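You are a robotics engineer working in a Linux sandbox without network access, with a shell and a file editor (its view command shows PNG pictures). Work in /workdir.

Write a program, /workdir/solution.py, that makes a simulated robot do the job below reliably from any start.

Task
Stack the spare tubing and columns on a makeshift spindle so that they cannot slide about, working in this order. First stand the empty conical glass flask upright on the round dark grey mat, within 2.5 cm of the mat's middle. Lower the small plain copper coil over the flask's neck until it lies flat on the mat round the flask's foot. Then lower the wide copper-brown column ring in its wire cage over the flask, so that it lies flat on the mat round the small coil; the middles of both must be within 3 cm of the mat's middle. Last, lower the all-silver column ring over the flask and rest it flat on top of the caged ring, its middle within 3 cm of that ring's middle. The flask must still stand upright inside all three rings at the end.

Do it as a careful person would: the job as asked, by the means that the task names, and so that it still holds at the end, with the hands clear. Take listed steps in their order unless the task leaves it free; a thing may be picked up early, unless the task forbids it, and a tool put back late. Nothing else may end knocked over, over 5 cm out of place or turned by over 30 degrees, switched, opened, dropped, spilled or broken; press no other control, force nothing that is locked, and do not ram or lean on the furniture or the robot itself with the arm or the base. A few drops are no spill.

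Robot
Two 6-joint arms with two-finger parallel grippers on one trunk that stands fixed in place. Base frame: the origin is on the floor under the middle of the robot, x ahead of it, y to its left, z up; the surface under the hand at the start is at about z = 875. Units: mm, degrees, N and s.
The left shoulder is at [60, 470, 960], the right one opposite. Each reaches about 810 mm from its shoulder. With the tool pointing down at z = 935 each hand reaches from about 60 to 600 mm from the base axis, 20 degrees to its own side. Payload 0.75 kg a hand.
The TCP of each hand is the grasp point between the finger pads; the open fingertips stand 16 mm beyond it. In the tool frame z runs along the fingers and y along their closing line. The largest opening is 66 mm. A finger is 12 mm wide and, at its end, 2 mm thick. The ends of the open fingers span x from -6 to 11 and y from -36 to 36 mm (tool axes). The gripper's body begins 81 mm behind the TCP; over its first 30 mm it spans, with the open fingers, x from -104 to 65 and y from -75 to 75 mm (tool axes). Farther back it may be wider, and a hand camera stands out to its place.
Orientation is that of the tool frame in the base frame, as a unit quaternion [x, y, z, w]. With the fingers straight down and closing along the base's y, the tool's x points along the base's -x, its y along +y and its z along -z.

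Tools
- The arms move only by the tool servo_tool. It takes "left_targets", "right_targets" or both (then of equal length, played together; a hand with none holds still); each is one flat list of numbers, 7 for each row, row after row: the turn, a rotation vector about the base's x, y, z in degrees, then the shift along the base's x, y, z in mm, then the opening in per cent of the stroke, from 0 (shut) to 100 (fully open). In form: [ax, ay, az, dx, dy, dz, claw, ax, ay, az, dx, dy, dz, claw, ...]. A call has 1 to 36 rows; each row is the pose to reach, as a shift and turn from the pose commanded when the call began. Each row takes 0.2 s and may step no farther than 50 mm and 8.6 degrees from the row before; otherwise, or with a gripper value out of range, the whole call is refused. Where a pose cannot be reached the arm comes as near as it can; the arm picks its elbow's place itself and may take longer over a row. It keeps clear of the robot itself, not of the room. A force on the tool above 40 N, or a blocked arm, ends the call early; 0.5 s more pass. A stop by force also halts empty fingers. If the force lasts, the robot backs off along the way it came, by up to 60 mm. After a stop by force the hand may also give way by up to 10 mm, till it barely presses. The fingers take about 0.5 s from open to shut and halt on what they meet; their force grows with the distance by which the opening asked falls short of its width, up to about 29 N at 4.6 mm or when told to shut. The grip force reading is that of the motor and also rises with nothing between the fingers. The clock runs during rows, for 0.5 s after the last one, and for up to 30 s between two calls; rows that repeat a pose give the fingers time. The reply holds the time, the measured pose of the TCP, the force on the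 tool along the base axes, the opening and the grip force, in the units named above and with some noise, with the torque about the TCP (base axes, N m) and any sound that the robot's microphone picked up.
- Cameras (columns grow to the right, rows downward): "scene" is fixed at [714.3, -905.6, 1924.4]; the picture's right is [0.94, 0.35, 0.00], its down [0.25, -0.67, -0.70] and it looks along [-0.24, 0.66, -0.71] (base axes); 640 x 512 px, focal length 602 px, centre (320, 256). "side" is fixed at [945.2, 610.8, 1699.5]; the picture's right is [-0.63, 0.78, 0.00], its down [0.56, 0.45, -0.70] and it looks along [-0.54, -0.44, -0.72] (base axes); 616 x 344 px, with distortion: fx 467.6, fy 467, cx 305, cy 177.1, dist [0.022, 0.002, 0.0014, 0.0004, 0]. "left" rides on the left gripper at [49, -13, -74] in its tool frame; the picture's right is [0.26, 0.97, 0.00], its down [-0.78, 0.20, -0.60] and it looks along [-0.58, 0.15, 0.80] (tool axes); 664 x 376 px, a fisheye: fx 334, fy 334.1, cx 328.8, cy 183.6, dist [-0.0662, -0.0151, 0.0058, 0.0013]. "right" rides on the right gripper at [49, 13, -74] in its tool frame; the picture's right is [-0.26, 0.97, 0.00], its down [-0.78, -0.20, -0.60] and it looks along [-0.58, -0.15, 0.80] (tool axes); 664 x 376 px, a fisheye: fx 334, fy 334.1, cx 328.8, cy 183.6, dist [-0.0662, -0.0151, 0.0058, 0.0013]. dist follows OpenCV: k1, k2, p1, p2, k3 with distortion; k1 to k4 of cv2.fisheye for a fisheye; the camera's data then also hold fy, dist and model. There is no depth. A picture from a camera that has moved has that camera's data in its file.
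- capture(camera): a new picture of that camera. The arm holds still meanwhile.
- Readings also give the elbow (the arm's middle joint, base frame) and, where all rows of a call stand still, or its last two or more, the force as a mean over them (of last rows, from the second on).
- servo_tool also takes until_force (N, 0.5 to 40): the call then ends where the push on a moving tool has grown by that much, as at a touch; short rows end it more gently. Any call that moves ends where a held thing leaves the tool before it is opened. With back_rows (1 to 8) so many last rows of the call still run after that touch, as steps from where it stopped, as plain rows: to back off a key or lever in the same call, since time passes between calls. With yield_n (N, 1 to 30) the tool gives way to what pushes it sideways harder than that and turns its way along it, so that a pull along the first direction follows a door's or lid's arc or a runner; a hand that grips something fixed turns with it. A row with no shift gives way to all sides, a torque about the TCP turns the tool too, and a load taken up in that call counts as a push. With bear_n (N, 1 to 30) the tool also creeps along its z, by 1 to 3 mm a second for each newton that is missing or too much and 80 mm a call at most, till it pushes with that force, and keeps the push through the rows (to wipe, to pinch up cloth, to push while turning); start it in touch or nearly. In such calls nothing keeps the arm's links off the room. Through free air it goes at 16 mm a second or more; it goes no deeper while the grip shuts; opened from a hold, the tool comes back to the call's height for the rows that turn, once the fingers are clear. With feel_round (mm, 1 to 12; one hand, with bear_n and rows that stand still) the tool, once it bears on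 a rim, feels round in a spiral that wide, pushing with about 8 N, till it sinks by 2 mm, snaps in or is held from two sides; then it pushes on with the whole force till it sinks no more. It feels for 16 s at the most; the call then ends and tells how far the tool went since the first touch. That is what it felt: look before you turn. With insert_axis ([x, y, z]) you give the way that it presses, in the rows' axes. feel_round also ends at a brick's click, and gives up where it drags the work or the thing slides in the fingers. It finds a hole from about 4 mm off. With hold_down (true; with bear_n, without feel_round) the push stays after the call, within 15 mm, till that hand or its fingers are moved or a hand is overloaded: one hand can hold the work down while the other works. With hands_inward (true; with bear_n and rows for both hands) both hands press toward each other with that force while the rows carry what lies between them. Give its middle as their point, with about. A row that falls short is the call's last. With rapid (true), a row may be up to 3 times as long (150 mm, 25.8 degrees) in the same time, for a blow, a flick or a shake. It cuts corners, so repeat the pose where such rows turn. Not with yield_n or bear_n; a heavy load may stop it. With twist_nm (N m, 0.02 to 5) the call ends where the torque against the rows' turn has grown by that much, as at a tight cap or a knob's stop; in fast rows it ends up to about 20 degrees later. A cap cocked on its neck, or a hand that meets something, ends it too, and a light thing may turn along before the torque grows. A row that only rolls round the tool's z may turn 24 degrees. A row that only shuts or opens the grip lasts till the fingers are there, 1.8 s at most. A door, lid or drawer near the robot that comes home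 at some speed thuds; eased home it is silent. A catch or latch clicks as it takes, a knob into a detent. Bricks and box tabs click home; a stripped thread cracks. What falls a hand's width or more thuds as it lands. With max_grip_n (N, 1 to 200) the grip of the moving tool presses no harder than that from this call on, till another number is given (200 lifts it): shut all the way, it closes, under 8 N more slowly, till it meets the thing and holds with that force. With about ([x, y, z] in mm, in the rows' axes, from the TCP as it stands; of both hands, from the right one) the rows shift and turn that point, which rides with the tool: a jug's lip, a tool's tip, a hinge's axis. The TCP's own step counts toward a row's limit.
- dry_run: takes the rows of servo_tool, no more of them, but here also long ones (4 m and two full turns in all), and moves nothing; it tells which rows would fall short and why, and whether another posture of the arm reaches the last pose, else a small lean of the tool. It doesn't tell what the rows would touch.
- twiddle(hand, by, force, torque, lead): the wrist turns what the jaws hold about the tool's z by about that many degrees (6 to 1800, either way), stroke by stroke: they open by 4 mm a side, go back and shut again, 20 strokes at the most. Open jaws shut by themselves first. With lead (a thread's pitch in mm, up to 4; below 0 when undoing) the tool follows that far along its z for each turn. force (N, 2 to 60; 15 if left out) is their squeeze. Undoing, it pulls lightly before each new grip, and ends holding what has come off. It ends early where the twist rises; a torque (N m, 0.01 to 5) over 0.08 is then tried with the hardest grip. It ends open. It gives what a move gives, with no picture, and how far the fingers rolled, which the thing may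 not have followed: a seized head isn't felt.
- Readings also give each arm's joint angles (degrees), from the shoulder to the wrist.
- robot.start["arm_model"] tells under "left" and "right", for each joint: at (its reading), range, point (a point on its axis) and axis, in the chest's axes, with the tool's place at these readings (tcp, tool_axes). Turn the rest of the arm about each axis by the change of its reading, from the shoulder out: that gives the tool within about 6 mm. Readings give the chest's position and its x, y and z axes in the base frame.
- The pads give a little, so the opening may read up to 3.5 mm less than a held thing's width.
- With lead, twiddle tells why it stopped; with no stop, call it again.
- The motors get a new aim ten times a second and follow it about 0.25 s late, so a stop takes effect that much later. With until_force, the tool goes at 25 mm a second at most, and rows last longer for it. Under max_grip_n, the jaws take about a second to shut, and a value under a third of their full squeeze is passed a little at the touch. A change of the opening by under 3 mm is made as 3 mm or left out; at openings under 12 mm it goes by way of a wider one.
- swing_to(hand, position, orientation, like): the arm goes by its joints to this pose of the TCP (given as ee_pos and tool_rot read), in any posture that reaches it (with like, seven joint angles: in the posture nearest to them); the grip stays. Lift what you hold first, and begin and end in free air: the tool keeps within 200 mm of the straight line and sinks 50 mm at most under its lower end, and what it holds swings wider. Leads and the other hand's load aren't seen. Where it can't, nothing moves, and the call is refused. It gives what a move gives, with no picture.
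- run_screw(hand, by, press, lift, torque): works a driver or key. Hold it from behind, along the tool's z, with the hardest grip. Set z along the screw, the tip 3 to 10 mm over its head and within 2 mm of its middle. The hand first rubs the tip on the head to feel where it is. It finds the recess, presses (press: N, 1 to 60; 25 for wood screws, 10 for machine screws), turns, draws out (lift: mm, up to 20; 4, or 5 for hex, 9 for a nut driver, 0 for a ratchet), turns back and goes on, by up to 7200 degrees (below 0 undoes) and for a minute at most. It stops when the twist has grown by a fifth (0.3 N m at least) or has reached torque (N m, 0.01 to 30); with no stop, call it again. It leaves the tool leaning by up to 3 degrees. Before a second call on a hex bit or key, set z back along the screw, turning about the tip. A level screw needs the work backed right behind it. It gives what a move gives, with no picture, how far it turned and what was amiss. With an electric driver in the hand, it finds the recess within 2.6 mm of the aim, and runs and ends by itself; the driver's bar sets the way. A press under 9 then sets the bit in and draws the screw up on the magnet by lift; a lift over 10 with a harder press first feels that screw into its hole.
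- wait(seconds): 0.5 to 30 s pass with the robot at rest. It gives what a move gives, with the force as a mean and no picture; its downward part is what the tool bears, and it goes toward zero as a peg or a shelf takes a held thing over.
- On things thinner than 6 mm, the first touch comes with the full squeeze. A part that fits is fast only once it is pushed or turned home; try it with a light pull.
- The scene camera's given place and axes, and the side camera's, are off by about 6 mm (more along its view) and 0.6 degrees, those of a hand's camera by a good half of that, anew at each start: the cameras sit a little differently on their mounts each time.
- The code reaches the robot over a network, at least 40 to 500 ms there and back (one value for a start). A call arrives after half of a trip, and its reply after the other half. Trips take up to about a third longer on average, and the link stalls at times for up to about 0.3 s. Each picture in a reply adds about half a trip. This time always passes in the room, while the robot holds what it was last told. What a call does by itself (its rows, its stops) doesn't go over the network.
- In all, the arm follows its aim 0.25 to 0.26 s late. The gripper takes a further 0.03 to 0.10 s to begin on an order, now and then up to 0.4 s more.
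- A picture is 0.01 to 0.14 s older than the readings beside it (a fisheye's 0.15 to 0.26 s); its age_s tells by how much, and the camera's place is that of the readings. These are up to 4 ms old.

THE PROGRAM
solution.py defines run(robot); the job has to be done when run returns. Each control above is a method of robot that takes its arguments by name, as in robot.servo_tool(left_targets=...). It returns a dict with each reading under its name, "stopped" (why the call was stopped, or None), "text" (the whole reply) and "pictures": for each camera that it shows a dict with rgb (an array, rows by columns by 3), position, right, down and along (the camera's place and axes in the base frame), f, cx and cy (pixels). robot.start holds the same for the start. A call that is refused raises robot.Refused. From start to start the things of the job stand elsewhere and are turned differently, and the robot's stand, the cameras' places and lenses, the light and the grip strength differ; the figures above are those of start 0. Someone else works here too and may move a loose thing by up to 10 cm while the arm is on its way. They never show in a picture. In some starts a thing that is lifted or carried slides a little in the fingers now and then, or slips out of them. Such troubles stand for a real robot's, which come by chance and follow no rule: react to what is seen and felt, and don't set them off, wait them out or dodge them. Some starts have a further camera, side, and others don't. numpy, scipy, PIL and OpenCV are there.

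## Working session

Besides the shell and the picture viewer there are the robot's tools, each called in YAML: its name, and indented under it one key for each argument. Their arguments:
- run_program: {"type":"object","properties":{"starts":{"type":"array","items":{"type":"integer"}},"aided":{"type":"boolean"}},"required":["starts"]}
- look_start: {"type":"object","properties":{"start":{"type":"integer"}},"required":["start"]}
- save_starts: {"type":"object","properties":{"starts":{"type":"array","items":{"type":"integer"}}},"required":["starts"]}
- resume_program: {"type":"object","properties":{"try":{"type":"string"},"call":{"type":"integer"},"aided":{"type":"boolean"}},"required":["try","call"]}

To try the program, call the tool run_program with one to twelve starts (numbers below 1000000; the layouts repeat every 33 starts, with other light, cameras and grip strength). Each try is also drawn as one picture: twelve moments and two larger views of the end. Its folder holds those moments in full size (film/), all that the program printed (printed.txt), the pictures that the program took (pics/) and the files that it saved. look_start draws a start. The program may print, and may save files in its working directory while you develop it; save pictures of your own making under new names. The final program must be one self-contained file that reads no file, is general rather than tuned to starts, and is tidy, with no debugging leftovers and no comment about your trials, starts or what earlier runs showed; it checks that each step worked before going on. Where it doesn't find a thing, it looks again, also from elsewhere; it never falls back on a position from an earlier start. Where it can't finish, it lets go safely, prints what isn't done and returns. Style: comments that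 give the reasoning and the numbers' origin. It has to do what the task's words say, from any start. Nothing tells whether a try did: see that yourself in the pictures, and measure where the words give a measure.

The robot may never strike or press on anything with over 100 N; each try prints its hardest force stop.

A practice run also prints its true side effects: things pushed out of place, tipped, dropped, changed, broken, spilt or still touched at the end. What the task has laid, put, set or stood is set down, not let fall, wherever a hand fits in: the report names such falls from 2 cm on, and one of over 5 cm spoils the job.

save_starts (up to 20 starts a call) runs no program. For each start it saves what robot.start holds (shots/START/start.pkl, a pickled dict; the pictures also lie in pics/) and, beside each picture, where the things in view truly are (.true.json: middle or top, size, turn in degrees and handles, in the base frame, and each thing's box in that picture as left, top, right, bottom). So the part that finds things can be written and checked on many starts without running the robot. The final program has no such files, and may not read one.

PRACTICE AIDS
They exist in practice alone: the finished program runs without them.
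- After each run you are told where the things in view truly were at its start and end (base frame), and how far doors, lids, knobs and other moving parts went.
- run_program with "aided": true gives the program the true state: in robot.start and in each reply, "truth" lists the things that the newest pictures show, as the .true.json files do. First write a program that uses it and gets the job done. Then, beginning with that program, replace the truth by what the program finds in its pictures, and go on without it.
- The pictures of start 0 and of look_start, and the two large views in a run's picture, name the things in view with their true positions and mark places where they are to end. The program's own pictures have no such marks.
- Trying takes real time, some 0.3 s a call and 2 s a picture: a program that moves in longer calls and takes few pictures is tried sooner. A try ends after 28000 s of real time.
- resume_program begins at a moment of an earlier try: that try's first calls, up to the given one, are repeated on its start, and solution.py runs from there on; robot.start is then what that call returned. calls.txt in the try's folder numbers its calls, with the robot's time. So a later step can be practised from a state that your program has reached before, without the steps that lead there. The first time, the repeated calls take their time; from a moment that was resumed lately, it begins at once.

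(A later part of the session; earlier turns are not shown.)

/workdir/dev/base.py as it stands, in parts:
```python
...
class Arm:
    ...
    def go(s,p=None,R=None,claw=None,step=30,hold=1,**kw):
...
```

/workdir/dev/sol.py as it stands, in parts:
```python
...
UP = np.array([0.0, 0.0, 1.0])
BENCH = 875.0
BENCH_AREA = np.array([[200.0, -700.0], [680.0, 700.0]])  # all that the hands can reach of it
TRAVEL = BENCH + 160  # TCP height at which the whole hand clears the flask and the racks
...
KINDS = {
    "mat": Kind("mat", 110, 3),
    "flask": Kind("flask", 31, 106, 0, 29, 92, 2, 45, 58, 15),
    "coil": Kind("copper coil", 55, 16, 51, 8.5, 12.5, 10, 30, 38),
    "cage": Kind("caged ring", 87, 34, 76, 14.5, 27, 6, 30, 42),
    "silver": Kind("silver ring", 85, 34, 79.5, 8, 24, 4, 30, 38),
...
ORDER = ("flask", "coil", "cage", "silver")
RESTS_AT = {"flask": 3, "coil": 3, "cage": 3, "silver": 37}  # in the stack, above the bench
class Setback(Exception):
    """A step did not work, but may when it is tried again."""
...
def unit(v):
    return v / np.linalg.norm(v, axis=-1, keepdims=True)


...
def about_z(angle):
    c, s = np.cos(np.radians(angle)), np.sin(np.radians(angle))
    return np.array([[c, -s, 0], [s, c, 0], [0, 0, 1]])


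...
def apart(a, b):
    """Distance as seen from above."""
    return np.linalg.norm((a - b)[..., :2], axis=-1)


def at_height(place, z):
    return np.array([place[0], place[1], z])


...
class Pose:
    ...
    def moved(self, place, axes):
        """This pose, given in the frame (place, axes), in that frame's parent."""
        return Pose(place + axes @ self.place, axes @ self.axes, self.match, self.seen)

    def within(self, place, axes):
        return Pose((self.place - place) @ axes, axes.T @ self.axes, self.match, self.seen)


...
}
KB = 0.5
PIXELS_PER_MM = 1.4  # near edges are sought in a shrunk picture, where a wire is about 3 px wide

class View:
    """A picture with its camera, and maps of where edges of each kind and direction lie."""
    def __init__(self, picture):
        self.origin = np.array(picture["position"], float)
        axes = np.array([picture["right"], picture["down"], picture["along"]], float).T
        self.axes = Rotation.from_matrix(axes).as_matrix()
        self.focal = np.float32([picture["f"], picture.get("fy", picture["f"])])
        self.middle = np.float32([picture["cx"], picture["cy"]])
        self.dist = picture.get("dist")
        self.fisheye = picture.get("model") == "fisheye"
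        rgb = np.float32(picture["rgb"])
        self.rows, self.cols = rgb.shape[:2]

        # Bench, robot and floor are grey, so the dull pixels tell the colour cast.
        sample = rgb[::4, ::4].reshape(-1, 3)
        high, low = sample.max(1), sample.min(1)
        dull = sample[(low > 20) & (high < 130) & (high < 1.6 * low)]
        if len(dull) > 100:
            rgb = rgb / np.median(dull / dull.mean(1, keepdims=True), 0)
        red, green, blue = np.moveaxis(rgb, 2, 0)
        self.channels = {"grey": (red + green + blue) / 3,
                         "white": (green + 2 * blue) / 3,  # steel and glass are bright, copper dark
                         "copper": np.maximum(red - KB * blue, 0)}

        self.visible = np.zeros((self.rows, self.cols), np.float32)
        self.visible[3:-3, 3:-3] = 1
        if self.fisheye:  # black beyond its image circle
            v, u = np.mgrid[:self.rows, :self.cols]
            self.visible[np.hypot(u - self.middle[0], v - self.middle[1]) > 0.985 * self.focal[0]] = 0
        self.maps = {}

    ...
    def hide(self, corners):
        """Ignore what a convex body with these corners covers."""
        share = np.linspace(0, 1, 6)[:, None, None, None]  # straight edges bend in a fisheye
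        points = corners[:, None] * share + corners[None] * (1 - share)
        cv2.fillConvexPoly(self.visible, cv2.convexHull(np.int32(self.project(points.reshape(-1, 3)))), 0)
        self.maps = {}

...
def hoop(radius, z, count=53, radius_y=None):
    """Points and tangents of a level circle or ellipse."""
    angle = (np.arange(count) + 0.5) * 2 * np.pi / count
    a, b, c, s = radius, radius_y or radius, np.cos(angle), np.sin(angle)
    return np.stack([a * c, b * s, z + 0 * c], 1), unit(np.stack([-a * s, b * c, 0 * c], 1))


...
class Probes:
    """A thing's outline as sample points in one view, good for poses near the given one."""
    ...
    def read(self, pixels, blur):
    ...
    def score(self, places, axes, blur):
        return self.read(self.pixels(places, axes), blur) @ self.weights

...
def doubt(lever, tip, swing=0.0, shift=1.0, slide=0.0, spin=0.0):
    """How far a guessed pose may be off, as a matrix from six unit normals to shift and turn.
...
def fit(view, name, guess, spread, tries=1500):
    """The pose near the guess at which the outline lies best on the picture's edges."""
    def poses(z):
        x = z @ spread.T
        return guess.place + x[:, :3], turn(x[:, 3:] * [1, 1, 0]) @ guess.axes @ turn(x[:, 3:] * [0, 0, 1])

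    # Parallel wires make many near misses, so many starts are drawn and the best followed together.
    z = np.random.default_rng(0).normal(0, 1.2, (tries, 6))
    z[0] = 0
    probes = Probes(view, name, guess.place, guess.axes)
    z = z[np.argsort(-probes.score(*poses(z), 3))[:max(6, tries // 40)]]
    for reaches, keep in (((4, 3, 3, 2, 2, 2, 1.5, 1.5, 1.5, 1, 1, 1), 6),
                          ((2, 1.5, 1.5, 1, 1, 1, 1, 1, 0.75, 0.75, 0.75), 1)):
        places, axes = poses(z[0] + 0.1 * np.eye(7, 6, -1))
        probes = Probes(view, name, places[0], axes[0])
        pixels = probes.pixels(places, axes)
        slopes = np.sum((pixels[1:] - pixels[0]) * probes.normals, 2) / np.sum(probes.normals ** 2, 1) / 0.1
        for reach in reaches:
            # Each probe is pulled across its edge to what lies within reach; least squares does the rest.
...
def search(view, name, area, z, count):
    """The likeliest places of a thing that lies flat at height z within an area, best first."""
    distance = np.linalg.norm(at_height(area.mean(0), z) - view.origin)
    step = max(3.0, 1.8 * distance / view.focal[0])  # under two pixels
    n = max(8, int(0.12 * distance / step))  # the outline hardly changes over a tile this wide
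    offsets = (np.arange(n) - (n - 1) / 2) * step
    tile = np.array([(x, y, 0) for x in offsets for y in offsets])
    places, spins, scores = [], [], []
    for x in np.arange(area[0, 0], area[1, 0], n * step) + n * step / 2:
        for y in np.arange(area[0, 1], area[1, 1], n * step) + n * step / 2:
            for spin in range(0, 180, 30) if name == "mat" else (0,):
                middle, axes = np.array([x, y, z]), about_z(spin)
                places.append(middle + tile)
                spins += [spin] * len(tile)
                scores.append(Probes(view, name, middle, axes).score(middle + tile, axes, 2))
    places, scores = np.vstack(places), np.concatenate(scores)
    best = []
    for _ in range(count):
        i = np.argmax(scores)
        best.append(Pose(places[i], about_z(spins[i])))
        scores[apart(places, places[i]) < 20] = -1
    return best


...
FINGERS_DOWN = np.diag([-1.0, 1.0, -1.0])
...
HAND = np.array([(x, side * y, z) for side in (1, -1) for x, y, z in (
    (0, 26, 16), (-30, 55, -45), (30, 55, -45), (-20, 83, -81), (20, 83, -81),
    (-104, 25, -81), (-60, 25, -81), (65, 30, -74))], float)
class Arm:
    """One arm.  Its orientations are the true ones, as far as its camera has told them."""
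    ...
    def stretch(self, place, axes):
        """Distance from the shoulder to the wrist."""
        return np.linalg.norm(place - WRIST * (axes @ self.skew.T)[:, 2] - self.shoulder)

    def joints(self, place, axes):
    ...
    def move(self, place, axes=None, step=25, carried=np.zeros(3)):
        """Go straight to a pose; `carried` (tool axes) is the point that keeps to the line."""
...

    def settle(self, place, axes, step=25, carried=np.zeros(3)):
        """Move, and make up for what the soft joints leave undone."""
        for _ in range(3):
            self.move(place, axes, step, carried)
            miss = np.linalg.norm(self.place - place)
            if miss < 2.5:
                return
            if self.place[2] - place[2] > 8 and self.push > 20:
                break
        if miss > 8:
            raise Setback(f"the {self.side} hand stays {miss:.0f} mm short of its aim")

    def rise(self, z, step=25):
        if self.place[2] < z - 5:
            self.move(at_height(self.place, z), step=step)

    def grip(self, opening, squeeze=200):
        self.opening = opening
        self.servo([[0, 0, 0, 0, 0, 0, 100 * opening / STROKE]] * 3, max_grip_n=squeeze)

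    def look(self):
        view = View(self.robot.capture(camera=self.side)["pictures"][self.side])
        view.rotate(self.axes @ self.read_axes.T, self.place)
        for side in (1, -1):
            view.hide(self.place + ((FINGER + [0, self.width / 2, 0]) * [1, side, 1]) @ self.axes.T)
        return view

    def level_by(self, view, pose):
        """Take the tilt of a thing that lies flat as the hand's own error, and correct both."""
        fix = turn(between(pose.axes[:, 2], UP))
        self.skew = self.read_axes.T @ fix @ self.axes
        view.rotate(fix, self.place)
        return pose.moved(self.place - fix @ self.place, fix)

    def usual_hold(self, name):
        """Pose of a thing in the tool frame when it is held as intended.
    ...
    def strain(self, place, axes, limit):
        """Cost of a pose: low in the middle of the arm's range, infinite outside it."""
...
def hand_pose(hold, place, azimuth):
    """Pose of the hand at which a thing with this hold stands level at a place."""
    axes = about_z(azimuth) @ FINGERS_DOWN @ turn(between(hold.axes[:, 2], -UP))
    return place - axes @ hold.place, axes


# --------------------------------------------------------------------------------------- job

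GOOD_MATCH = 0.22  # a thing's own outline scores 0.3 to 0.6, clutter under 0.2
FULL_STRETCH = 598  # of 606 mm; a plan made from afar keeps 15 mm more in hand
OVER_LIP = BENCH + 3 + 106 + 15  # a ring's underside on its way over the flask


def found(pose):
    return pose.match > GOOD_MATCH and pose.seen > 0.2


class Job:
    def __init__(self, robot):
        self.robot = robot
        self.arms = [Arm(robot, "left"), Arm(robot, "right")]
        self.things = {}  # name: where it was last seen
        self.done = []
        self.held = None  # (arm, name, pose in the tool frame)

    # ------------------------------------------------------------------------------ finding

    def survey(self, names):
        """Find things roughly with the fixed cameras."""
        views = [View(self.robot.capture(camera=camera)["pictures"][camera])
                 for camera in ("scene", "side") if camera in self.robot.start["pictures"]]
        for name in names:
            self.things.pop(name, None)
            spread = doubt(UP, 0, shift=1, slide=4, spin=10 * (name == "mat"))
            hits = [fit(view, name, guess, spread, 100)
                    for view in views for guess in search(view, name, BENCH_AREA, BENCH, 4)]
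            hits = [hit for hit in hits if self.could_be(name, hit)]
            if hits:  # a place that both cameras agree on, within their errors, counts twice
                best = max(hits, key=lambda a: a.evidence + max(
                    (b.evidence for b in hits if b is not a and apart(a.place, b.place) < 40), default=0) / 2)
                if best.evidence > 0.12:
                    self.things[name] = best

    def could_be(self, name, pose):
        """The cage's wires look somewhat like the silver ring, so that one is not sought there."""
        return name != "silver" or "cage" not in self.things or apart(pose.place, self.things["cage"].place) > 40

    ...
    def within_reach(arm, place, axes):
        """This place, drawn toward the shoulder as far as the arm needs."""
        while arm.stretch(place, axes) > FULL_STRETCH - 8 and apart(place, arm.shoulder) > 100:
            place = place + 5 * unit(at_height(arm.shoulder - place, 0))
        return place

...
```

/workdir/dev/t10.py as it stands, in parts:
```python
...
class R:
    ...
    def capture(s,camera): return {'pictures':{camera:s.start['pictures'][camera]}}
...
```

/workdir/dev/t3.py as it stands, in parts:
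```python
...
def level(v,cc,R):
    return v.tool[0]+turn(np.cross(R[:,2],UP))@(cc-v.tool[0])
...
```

```bash
cd /workdir/dev && python - <<'EOF'
import re
s=open('sol.py').read()
s=s.replace("KB = 0.5\n","")
s=s.replace('''        self.channels = {"grey": (red + green + blue) / 3,
                         "white": (green + 2 * blue) / 3,  # steel and glass are bright, copper dark
                         "copper": np.maximum(red - KB * blue, 0)}''','''        # Seen from straight above, a lamp can bleach copper to white, so there white counts too.
        self.channels = {"grey": (red + green + blue) / 3,
                         "white": (green + 2 * blue) / 3,  # steel and glass are bright, copper dark
                         "copper": np.maximum(red - blue * (0.5 if self.fisheye else 1), 0)}''')
s=s.replace("z = z[np.argsort(-probes.score(*poses(z), 3))[:max(6, tries // 40)]]","z = z[[0, *np.argsort(-probes.score(*poses(z), 3))[:max(6, tries // 40)]]]")
s=s.replace("scores.append(Probes(view, name, middle, axes).score(middle + tile, axes, 2))","scores.append(Probes(view, name, middle, axes).score(middle + tile, axes, blur))")
s=s.replace('''    step = max(3.0, 1.8 * distance / view.focal[0])  # under two pixels
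''','''    step = max(3.0, 1.6 * distance / view.focal[0])  # under two pixels
    blur = 2 if view.fisheye else 0.8  # a hand's camera is aimed less exactly; blur drowns faint edges
''')
i=s.index("# --------------------------------------------------------------------------------------- job")
s=s[:i]+'''# --------------------------------------------------------------------------------------- job

GOOD_MATCH = 0.22  # a thing's own outline scores 0.3 to 0.6, clutter under 0.2
FULL_STRETCH = 598  # of 606 mm; a plan made from afar keeps 15 mm more in hand
LIP = BENCH + 3 + 106
OVER_LIP = LIP + 32  # a ring's underside on its way in: sag and tilt at long reach take up to 20 mm
# How far from its goal's middle a thing may end, and how far tipped: the task's figures, less
# 4 mm for the error of measuring.  The coil's goal is the mat, the silver ring's the caged ring.
ALLOWED_OFF = {"flask": 21, "coil": 26, "cage": 26, "silver": 26}
ALLOWED_TILT = 7


def found(pose):
    return pose.match > GOOD_MATCH and pose.seen > 0.2


class Job:
    def __init__(self, robot):
        self.robot = robot
        self.arms = [Arm(robot, "left"), Arm(robot, "right")]
        self.things = {}  # name: where it was last seen
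        self.homes = {}  # name: where it last lay on the bench
        self.stacked = []  # what lies in the stack as it should
        self.held = None  # (arm, name, pose in the tool frame)

    # ------------------------------------------------------------------------------ finding

    def survey(self, names):
        """Find things roughly with the fixed cameras."""
        views = [View(self.robot.capture(camera=camera)["pictures"][camera])
                 for camera in ("scene", "side") if camera in self.robot.start["pictures"]]
        for name in names:
            self.things.pop(name, None)
            spread = doubt(UP, 0, shift=1, slide=4, spin=10 * (name == "mat"))
            hits = [fit(view, name, guess, spread, 100)
                    for view in views for guess in search(view, name, BENCH_AREA, BENCH, 6)]
            hits = [hit for hit in hits if self.could_be(name, hit)]
            if hits:  # a place that both cameras agree on, within their errors, counts for more
                best = max(hits, key=lambda a: a.evidence + max(
                    (b.evidence for b in hits if b is not a and apart(a.place, b.place) < 40), default=0) / 2)
                if best.evidence > 0.17:
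                    self.things[name] = Pose(at_height(best.place, BENCH), best.axes, best.match, best.seen)

    def could_be(self, name, pose):
        """The cage's wires look somewhat like the silver ring, so that one is not sought there."""
        return name != "silver" or "cage" not in self.things or apart(pose.place, self.things["cage"].place) > 40

    def refind(self, view, name, guess, tip=3.0, slide=6.0, shift=4.0):
        """Fit a thing that should lie flat near a guess; `tip` is the doubt in the camera's aim."""
        spread = doubt(guess.place - view.origin, tip, shift=shift, slide=slide, spin=12 * (name == "mat"))
        return fit(view, name, guess, spread)

    def find_near(self, view, name, guess, within=130):
        """The same, where the thing may have been pushed aside since."""
        pose = self.refind(view, name, guess, slide=10)
        if pose.match < 1.4 * GOOD_MATCH or pose.seen < 0.3:
            area = guess.place[:2] + np.array([[-within], [within]])
            others = [self.refind(view, name, hit) for hit in search(view, name, area, guess.place[2], 3)]
            pose = max([pose] + [p for p in others if self.could_be(name, p)],
                       key=lambda p: p.match * min(p.seen, 0.4))
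        return pose

    # ----------------------------------------------------------------------------- planning

    def plan(self, arm, name, hold, place, top, limit=FULL_STRETCH):
        """(cost, azimuth) of the best way to hold a thing from a place up to underside height `top`."""
        roll = arm.joints(arm.place, arm.axes)[5]
        others = [(pose.place, KINDS[other]) for other, pose in self.things.items()
                  if other not in (name, "mat") and apart(pose.place, place) > 30]
        options = []
        for azimuth in range(0, 360, 5):
            low, axes = hand_pose(hold, place, azimuth)
            cost = arm.strain(low, axes, limit) + arm.strain(low + (top - place[2]) * UP, axes, limit)
            cost += abs(arm.joints(low, axes)[5] - roll) / 200
            points = low + HAND @ axes.T
            for middle, kind in others:
                beside = kind.radius + 30 - apart(points, middle)
                above = middle[2] + kind.height + 25 - points[:, 2]
                cost += (max(np.minimum(beside, above).max(), 0) / 10) ** 2
            # Racks and the press stand behind the things, so the hand keeps to the robot's side.
            cost += (max(points[:, 0].max() - place[0] - 30, 0) / 30) ** 2
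            options.append((cost, azimuth))
        return min(options)

    def cost(self, arm, name, place, top=None):
        top = place[2] + 60 if top is None else top
        return self.plan(arm, name, arm.usual_hold(name), place, top, FULL_STRETCH - 15)[0]

    def stack_cost(self, arm, name):
        place = at_height(self.things["mat"].place, BENCH + RESTS_AT[name])
        return self.cost(arm, name, place, None if name == "flask" else LIP + 15)

    def relay_place(self, name, giver, taker):
        """A free spot beside the mat that both arms reach, on the way that the thing has to go."""
        mat, start, radius = self.things["mat"].place, self.things[name].place, KINDS[name].radius
        # The bench is known to be there, and clear of clutter, as far as the things themselves reach.
        near = min(pose.place[0] - KINDS[n].radius for n, pose in self.things.items())
        far = mat[0] + KINDS["mat"].radius
        options = []
        for distance in np.array([100, 120, 140]) + radius:
            for angle in range(-50, 51, 10):
                place = at_height(mat + distance * about_z(angle) @ unit(at_height(start - mat, 0)), BENCH)
                if near < place[0] - radius and place[0] + radius < far and all(
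                        apart(pose.place, place) > KINDS[n].radius + radius + 20
                        for n, pose in self.things.items() if n not in (name, "mat")):
                    options.append((self.cost(giver, name, place) + self.cost(taker, name, place), *place))
        if not options or not np.isfinite(min(options)[0]):
            raise Setback(f"there is no free spot where the hands could pass the {KINDS[name].label} on")
        return np.array(min(options)[1:])

    def clearance(self, name, start, goal):
        """Underside height at which a thing clears the others on its way: no higher than needed."""
        way = np.linspace(start, goal, 30)
        tops = [pose.place[2] + KINDS[other].height for other, pose in self.things.items()
                if other != name and apart(way, pose.place).min() < KINDS[other].radius + KINDS[name].radius + 25]
        return max(tops + [BENCH]) + 25

    # ------------------------------------------------------------------------------- moving

    def park(self, arm):
        """Fold an arm in front of its shoulder, out of the other's way and the cameras' view."""
        place = arm.shoulder + [260, 0, 140]
        if np.linalg.norm(arm.place - place) > 60:
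            arm.rise(TRAVEL)
            arm.move(place, about_z(-60 * arm.sign) @ FINGERS_DOWN, step=35)

    def pick(self, arm, name):
        kind, hold = KINDS[name], arm.usual_hold(name)
        pose = self.things[name]
        arm.rise(TRAVEL)
        arm.opening = kind.opening
        for _ in range(4):
            cost, azimuth = self.plan(arm, name, hold, pose.place, pose.place[2] + 60)
            if not np.isfinite(cost):
                raise Setback(f"the {kind.label} is out of the {arm.side} hand's reach")
            target, axes = hand_pose(hold, pose.place, azimuth)
            arm.move(arm.within_reach(at_height(target, TRAVEL), axes), axes, step=35)
            aimed = pose.place
            pose = self.sight(arm, name, pose)
            if apart(pose.place, aimed) > 40:
                continue
            # Look again just above it and once more with the fingers round it: it may have been moved.
            for height in (45, 0):
                aimed = pose.place
                target, axes = hand_pose(hold, aimed + height * UP, azimuth)
                arm.settle(target, axes, step=25 if height else 12, within=5 if height else 2.5)
                pose = self.sight(arm, name, pose)
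                if apart(pose.place, aimed) > 12:
                    arm.rise(TRAVEL)
                    break
            else:
                break
        else:
            raise Setback(f"the {kind.label} is not where it was seen a moment before")
        target, axes = hand_pose(hold, pose.place, azimuth)
        if np.linalg.norm(target - arm.place) > 3:
            arm.settle(target, axes)
        self.held = (arm, name, pose.within(arm.place, arm.axes))
        self.homes.setdefault(name, pose.place)
        arm.grip(0, kind.squeeze)
        arm.move(arm.place + 20 * UP, step=10)
        self.check_hold(arm.look())

    def sight(self, arm, name, guess):
        """Measure a thing that lies below the hand."""
        view = arm.look()
        pose = self.find_near(view, name, guess)
        if not found(pose):
            self.things.pop(name, None)
            raise Setback(f"the {KINDS[name].label} is not under the hand")
        self.things[name] = arm.level_by(view, pose)
        return self.things[name]

    def check_hold(self, view):
        """Measure how the held thing sits in the fingers now, and blank it out of the view."""
        arm, name, hold = self.held
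        kind = KINDS[name]
        guess = hold.moved(arm.place, arm.axes)
        pose = fit(view, name, guess, doubt(guess.place - arm.place, 4, swing=6, shift=3))
        if arm.width < kind.width / 2 or not found(pose):
            self.held = None
            self.things.pop(name, None)
            raise Setback(f"the {kind.label} is not in the fingers")
        self.held = (arm, name, pose.within(arm.place, arm.axes))
        if kind.wall:
            wall = np.array([hoop(kind.wall + r, z, 24)[0] for r in (-7, 10) for z in (0, kind.height + 1)])
            for i in range(24):
                view.hide(pose.place + wall[:, [i - 1, i]].reshape(-1, 3) @ pose.axes.T)
        return pose

    def carry(self, place, azimuth, step=25, within=2.5):
        """Take the held thing straight to a place, level."""
        arm, _, hold = self.held
        target, axes = hand_pose(hold, place, azimuth)
        arm.settle(arm.within_reach(target, axes) if within > 5 else target, axes, step, hold.place, within)

    def lift(self, height):
        """Raise the held thing's underside to at least this height."""
        arm, _, hold = self.held
        arm.rise(arm.place[2] + height - hold.moved(arm.place, arm.axes).place[2])

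    def set_down(self, place, azimuth):
        """Lower the held thing from just above a place until it is borne, and let go."""
        arm, name, hold = self.held
        self.carry(place + 9 * UP, azimuth, step=10, within=4)
        target, axes = hand_pose(hold, place, azimuth)
        for _ in range(8):
            z = arm.place[2]
            arm.move(at_height(target, z - 4), axes)
            # Friction alone pushes back with up to 8 N; heights are seen to about 3 mm.
            gap, borne = arm.place[2] - target[2], z - arm.place[2] < 1.5 or arm.push > 9
            if gap < -7 or (borne and gap < 2) or arm.push > 15:
                break
        if gap > 8:
            raise Setback(f"the {KINDS[name].label} meets something {gap:.0f} mm above its place")
        self.things[name] = Pose(at_height(hold.moved(arm.place, arm.axes).place, place[2]), np.eye(3))
        arm.grip(arm.width + (20 if name == "flask" else 10), KINDS[name].squeeze)
        self.held = None
        arm.move(arm.place + 45 * UP, step=12)
        arm.move(arm.within_reach(at_height(arm.place, TRAVEL + RESTS_AT[name]), arm.axes))

    def put_on_bench(self, place):
        arm, name, hold = self.held
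        azimuth = self.plan(arm, name, hold, place, place[2] + 60)[1]
        height = self.clearance(name, hold.moved(arm.place, arm.axes).place, place)
        self.lift(height)
        self.carry(at_height(place, height), azimuth, within=6)
        self.check_hold(arm.look())
        self.set_down(place, azimuth)

    def aim(self, name, view):
        """The place where the held thing belongs."""
        arm = self.held[0]
        if name == "flask":
            return self.things["mat"].place + 3 * UP
        flask = self.things["flask"].place
        if name == "coil":
            # The coil has 17 mm of play round the foot; half of it goes to the finger inside.
            return flask + 8 * unit(at_height(arm.place - self.held[2].moved(arm.place, arm.axes).place, 0))
        below = ORDER[ORDER.index(name) - 1]
        ring = self.refind(view, below, Pose(flask, np.eye(3)), tip=0.7, slide=7, shift=1.5)
        if not found(ring):
            raise Setback(f"the {KINDS[below].label} is not round the flask")
        self.things[below] = ring
        return at_height(ring.place, flask[2] + RESTS_AT[name] - 3)

    def stack(self):
        arm, name, hold = self.held
        anchor = "mat" if name == "flask" else "flask"
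        place = at_height(self.things[anchor].place, BENCH + RESTS_AT[name])
        for _ in range(4):
            cost, azimuth = self.plan(arm, name, hold, place, BENCH + 40 if name == "flask" else LIP + 15)
            if not np.isfinite(cost):
                raise Setback(f"the mat is out of the {arm.side} hand's reach")
            height = OVER_LIP
            if name == "flask":
                height = self.clearance(name, hold.moved(arm.place, arm.axes).place, place)
            # A ring stops short by half its radius, or the finger inside it would hide the flask.
            short = 0.55 * KINDS[name].wall * about_z(azimuth)[:, 0]
            self.lift(height)
            self.carry(at_height(place + short, height), azimuth, within=8)
            view = arm.look()
            self.check_hold(view)
            pose = self.find_near(view, anchor, self.things[anchor])
            if not found(pose):
                raise Setback(f"the {KINDS[anchor].label} is not under the hand")
            self.things[anchor] = arm.level_by(view, pose)
            aimed, place, hold = place, self.aim(name, view), self.held[2]
            if apart(place, aimed) < 25:
                break
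        else:
            raise Setback(f"the {KINDS[anchor].label} is not where it was seen a moment before")
        if name != "flask":
            self.carry(at_height(place, self.things["flask"].place[2] + 106 + 15), azimuth, within=4)
            # Once more with the ring round the neck, where there is still much room.
            self.carry(at_height(place, BENCH + 60), azimuth, step=15, within=4)
            view = arm.look()
            self.check_hold(view)
            pose = self.refind(view, "flask", self.things["flask"], tip=1, slide=3, shift=2)
            if found(pose):
                place = place + pose.place - self.things["flask"].place
                self.things["flask"] = pose
        self.set_down(place, azimuth)

    def inspect(self, arm, name):
        """Check from above that the thing lies as the task asks."""
        view = arm.look()
        flask = self.refind(view, "flask", self.things["flask"], tip=2)
        self.things["flask"] = flask = arm.level_by(view, flask)
        for other in ("mat",) + ORDER[1:ORDER.index(name) + 1]:
            rest = RESTS_AT.get(other, 0) - 3
            guess = Pose(flask.place + rest * UP, self.things[other].axes if other == "mat" else np.eye(3))
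            self.things[other] = self.refind(view, other, guess, tip=1, slide=8, shift=2)

    def bring(self, name):
        missing = [n for n in ("mat", name) if n not in self.things]
        if missing:
            for arm in self.arms:
                self.park(arm)
            self.survey(missing)
        for n in missing:
            if n not in self.things:
                raise Setback(f"the {KINDS[n].label} is nowhere to be seen")
        place = self.things[name].place
        fetch = [self.cost(arm, name, place) for arm in self.arms]
        put = [self.stack_cost(arm, name) for arm in self.arms]
        giver = taker = self.arms[int(np.argmin(np.add(fetch, put)))]
        if not np.isfinite(np.add(fetch, put).min()):
            giver, taker = self.arms[int(np.argmin(fetch))], self.arms[int(np.argmin(put))]
        for arm in self.arms:
            if arm is not giver:
                self.park(arm)
        if giver is not taker:
            spot = self.relay_place(name, giver, taker)
            self.pick(giver, name)
            self.put_on_bench(spot)
            self.park(giver)
        self.pick(taker, name)
        self.stack()
        self.inspect(taker, name)
        self.stacked.append(name)

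    def recover(self):
        for arm in self.arms:
            if self.held is None and arm.opening == 0:
                arm.grip(30)


def run(robot):
    job = Job(robot)
    for arm in reversed(job.arms):
        job.park(arm)
    job.survey(("mat",) + ORDER)
    for name in ORDER:
        for _ in range(3):
            try:
                job.bring(name)
                break
            except Setback as why:
                print(why)
                if job.held:
                    return
                job.recover()
        else:
            return
    for arm in job.arms:
        job.park(arm)
'''
s=s.replace('''    def settle(self, place, axes, step=25, carried=np.zeros(3)):
        """Move, and make up for what the soft joints leave undone."""
        for _ in range(3):
            self.move(place, axes, step, carried)
            miss = np.linalg.norm(self.place - place)
            if miss < 2.5:
                return
            if self.place[2] - place[2] > 8 and self.push > 20:
                break
        if miss > 8:
''','''    def settle(self, place, axes, step=25, carried=np.zeros(3), within=2.5):
        """Move, and make up for what the soft joints leave undone."""
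        for _ in range(3):
            self.move(place, axes, step, carried)
            miss = np.linalg.norm(self.place - place)
            if miss < within:
                return
            if self.place[2] - place[2] > 8 and self.push > 20:
                break
        if miss > 10:
''')
s=s.replace('''    def rise(self, z, step=25):
''','''    def within_reach(self, place, axes):
        """This place, drawn toward the shoulder as far as the arm needs."""
        while self.stretch(place, axes) > FULL_STRETCH - 3 and apart(place, self.shoulder) > 100:
            place = place + 3 * unit(at_height(self.shoulder - place, 0))
        return place

    def rise(self, z, step=25):
''')
open('sol.py','w').write(s)
EOF
python -c "import sol"; cat plan1.py | head -40
```

```text
import sys; sys.path.insert(0,'dev')
from base import truth,start
from sol import *
from wrap import NM
class R: pass
for s in range(33):
    r=R();r.start=start(s);T=truth(s);j=Job(r)
    j.things={k:Pose(at_height(T[v]['centre'],BENCH),np.eye(3)) for k,v in NM.items()}
    for a in j.arms: a.place=a.shoulder+[260,0,140];a.read_axes=about_z(-60*a.sign)@FINGERS_DOWN
    mat=j.things['mat'].place;line=f"{s:2d} mat {mat[:2]} D{apart(mat,j.arms[0].shoulder):.0f}"
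    for n in ORDER:
        p=j.things[n].place
        f=[j.cost(a,n,p) for a in j.arms];put=[j.stack_cost(a,n) for a in j.arms];i=int(np.argmin(f));a=j.arms[i]
        az=j.plan(a,n,a.usual_hold(n),p,p[2]+60)[1]
        line+=f" | {n} {a.side[0]} {f[i]:.1f}@{az} "
        if np.isfinite(put[i]):
            line+=f"{put[i]:.1f}@{j.plan(a,n,a.usual_hold(n),mat+3*UP,920 if n=='flask' else OVER_LIP)[1]}"
        else:
            try: sp=j.relay_place(n,a,j.arms[1-i]);b=j.arms[1-i];line+=f"RELAY {(sp-mat)[:2].round()} {j.cost(a,n,sp):.1f} {j.cost(b,n,sp):.1f}@{j.plan(b,n,b.usual_hold(n),sp,935)[1]} {put[1-i]:.1f}"
            except Setback: line+='FAIL'
        j.things[n]=Pose(mat+RESTS_AT[n]*UP,np.eye(3))
    print(line)
```

run_program:
  starts: [0,4]
  aided: true

```text
start 0: the program ran to its end; ended at 216 s after 108 calls; force stops 0; side effects: none; picture: runs/008_start0/film.png
truly, at the start (base frame, mm): conical flask middle [512.0, 204.0, 928.0], turned -55.0 degrees; mouse mat middle [442.0, -16.0, 876.0], turned 180.0 degrees; tubing coil middle [324.0, 204.0, 883.0], turned 119.0 degrees; capillary column middle [409.0, 518.0, 892.0], turned 163.0 degrees; packed column middle [437.0, -353.0, 892.0], turned -100.0 degrees; centrifuge tube middle [594.0, 362.0, 938.0], turned -90.0 degrees; centrifuge tube middle [594.0, 258.0, 938.0], turned -90.0 degrees; crimp cap middle [580.0, -80.0, 958.0], turned -90.0 degrees; autosampler vial middle [568.0, 25.0, 896.0], turned -90.0 degrees; crimp cap middle [580.0, -120.0, 958.0], turned -90.0 degrees; headspace vial middle [580.0, -80.0, 918.0], turned -90.0 degrees; centrifuge tube middle [646.0, 362.0, 938.0], turned -90.0 degrees; autosampler vial middle [568.0, 91.0, 896.0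], turned -90.0 degrees; tube rack middle [620.0, 310.0, 905.0], turned -90.0 degrees; crimp cap middle [580.0, -160.0, 958.0], turned -90.0 degrees; headspace vial middle [580.0, -120.0, 918.0], turned -90.0 degrees
truly, at the end (base frame, mm): conical flask middle [442.0, -18.0, 931.0], turned -97.0 degrees; mouse mat middle [442.0, -16.0, 876.0], turned 179.0 degrees; tubing coil middle [443.0, -12.0, 886.0], turned 61.0 degrees; capillary column middle [444.0, -16.0, 895.0], turned 52.0 degrees; packed column middle [440.0, -23.0, 929.0], turned -28.0 degrees; crimping ram middle [630.0, -360.0, 1028.0], slid to -0.0 (shut 0.0, open 45.0); crimping press lever middle [633.0, -405.0, 1242.0], turned to -0.0 degrees (shut 0.0, open 65.0); centrifuge tube middle [594.0, 362.0, 938.0], turned -90.0 degrees; vortex mixer speed dial middle [595.0, 558.0, 911.0], turned to 0.0 degrees (shut 0.0, open 240.0); sample reader scan key middle [593.0, -618.0, 898.0], slid to -0.0 (shut 0.0, open 2.0); marker pen middle [555.0, 660.0, 884.0], turned -86.0 degrees; centrifuge tube middle [646.0, 362.0, 938.0], turned -90.0 degrees; centrifuge tube middle [594.0, 258.0, 938.0], turned -90.0 degrees; bench cloth middle [377.0, -782.0, 876.0], its own corners [[266.0, -668.0, 876.0], [261.0, -885.0, 877.0], [481.0, -892.0, 876.0], [486.0, -674.0, 877.0]], 100% lying open; tube rack middle [620.0, 310.0, 905.0], turned -90.0 degrees; vortex mixer cup middle [700.0, 530.0, 973.0], slid to -0.0 (shut 0.0, open 3.0)
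truly, parts that move: crimping ram slides from 0 (shut) to 45 (open) mm: -0 at the start, -0 to -0 on the way, -0 at the end; crimping press lever turns from 0 (shut) to 65 (open) degrees: -0 at the start, -0 to -0 on the way, -0 at the end; vortex mixer speed dial turns from 0 (shut) to 240 (open) degrees: 0 at the start, 0 to 0 on the way, 0 at the end; sample prep upper drawer slides from 0 (shut) to 360 (open) mm: 0 at the start, 0 to 0 on the way, 0 at the end; block heater power switch turns from 0 (shut) to 20 (open) degrees: -0 at the start, -0 to -0 on the way, -0 at the end; sample reader scan key slides from 0 (shut) to 2 (open) mm: -0 at the start, -0 to -0 on the way, -0 at the end; vortex mixer cup slides from 0 (shut) to 3 (open) mm: -0 at the start, -0 to -0 on the way, -0 at the end; sample prep lower drawer slides from 0 (shut) to 360 (open) mm: 0 at the start, 0 to 0 on the way, 0 at the end

start 4: the program ran to its end; ended at 237 s after 150 calls; force stops 0; side effects: none; picture: runs/008_start4/film.png
truly, at the start (base frame, mm): conical flask middle [522.0, 127.0, 928.0], turned 116.0 degrees; mouse mat middle [427.0, -125.0, 876.0], turned -176.0 degrees; tubing coil middle [373.0, 106.0, 883.0], turned 49.0 degrees; capillary column middle [398.0, 343.0, 892.0], turned 116.0 degrees; packed column middle [440.0, -452.0, 892.0], turned -119.0 degrees; centrifuge tube middle [644.0, 158.0, 938.0], turned -90.0 degrees; centrifuge tube middle [644.0, 262.0, 938.0], turned -90.0 degrees; crimp cap middle [630.0, -180.0, 958.0], turned -90.0 degrees; autosampler vial middle [618.0, 35.0, 896.0], turned -90.0 degrees; autosampler vial middle [618.0, -75.0, 896.0], turned -90.0 degrees; crimp cap middle [630.0, -220.0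, 958.0], turned -90.0 degrees; headspace vial middle [630.0, -180.0, 918.0], turned -90.0 degrees; tube rack middle [670.0, 210.0, 905.0], turned -90.0 degrees; autosampler vial middle [618.0, -9.0, 896.0], turned -90.0 degrees; crimp cap middle [630.0, -260.0, 958.0], turned -90.0 degrees; headspace vial middle [630.0, -220.0, 918.0], turned -90.0 degrees
truly, at the end (base frame, mm): conical flask middle [426.0, -124.0, 931.0], turned 96.0 degrees; mouse mat middle [427.0, -125.0, 876.0], turned -176.0 degrees; tubing coil middle [422.0, -133.0, 886.0], turned 32.0 degrees; capillary column middle [421.0, -132.0, 895.0], turned 66.0 degrees; packed column middle [419.0, -132.0, 929.0], turned -63.0 degrees; crimping ram middle [680.0, -460.0, 1028.0], slid to -0.0 (shut 0.0, open 45.0); marker pen middle [605.0, 560.0, 884.0], turned -86.0 degrees; vortex mixer speed dial middle [645.0, 458.0, 911.0], turned to 0.0 degrees (shut 0.0, open 240.0); crimping press lever middle [683.0, -505.0, 1242.0], turned to -0.0 degrees (shut 0.0, open 65.0); crimp cap middle [630.0, -260.0, 958.0], turned -90.0 degrees; headspace vial middle [630.0, -260.0, 918.0], turned -90.0 degrees; centrifuge tube middle [644.0, 262.0, 938.0], turned -90.0 degrees; vial upper drawer middle [490.0, -365.0, 734.0], slid to 0.0 (shut 0.0, open 360.0); crimp cap middle [630.0, -220.0, 958.0], turned -90.0 degrees; headspace vial middle [630.0, -220.0, 918.0], turned -90.0 degrees
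truly, parts that move: crimping ram slides from 0 (shut) to 45 (open) mm: -0 at the start, -0 to -0 on the way, -0 at the end; crimping press lever turns from 0 (shut) to 65 (open) degrees: -0 at the start, -0 to -0 on the way, -0 at the end; vial upper drawer slides from 0 (shut) to 360 (open) mm: 0 at the start, 0 to 0 on the way, 0 at the end; vortex mixer speed dial turns from 0 (shut) to 240 (open) degrees: 0 at the start, 0 to 0 on the way, 0 at the end; block heater power switch turns from 0 (shut) to 20 (open) degrees: -0 at the start, -0 to -0 on the way, -0 at the end; block heater heat dial turns from 0 (shut) to 270 (open) degrees: 0 at the start, 0 to 0 on the way, 0 at the end; sample prep upper drawer slides from 0 (shut) to 360 (open) mm: 0 at the start, 0 to 0 on the way, 0 at the end; sample prep lower drawer slides from 0 (shut) to 360 (open) mm: 0 at the start, 0 to 0 on the way, 0 at the end
```

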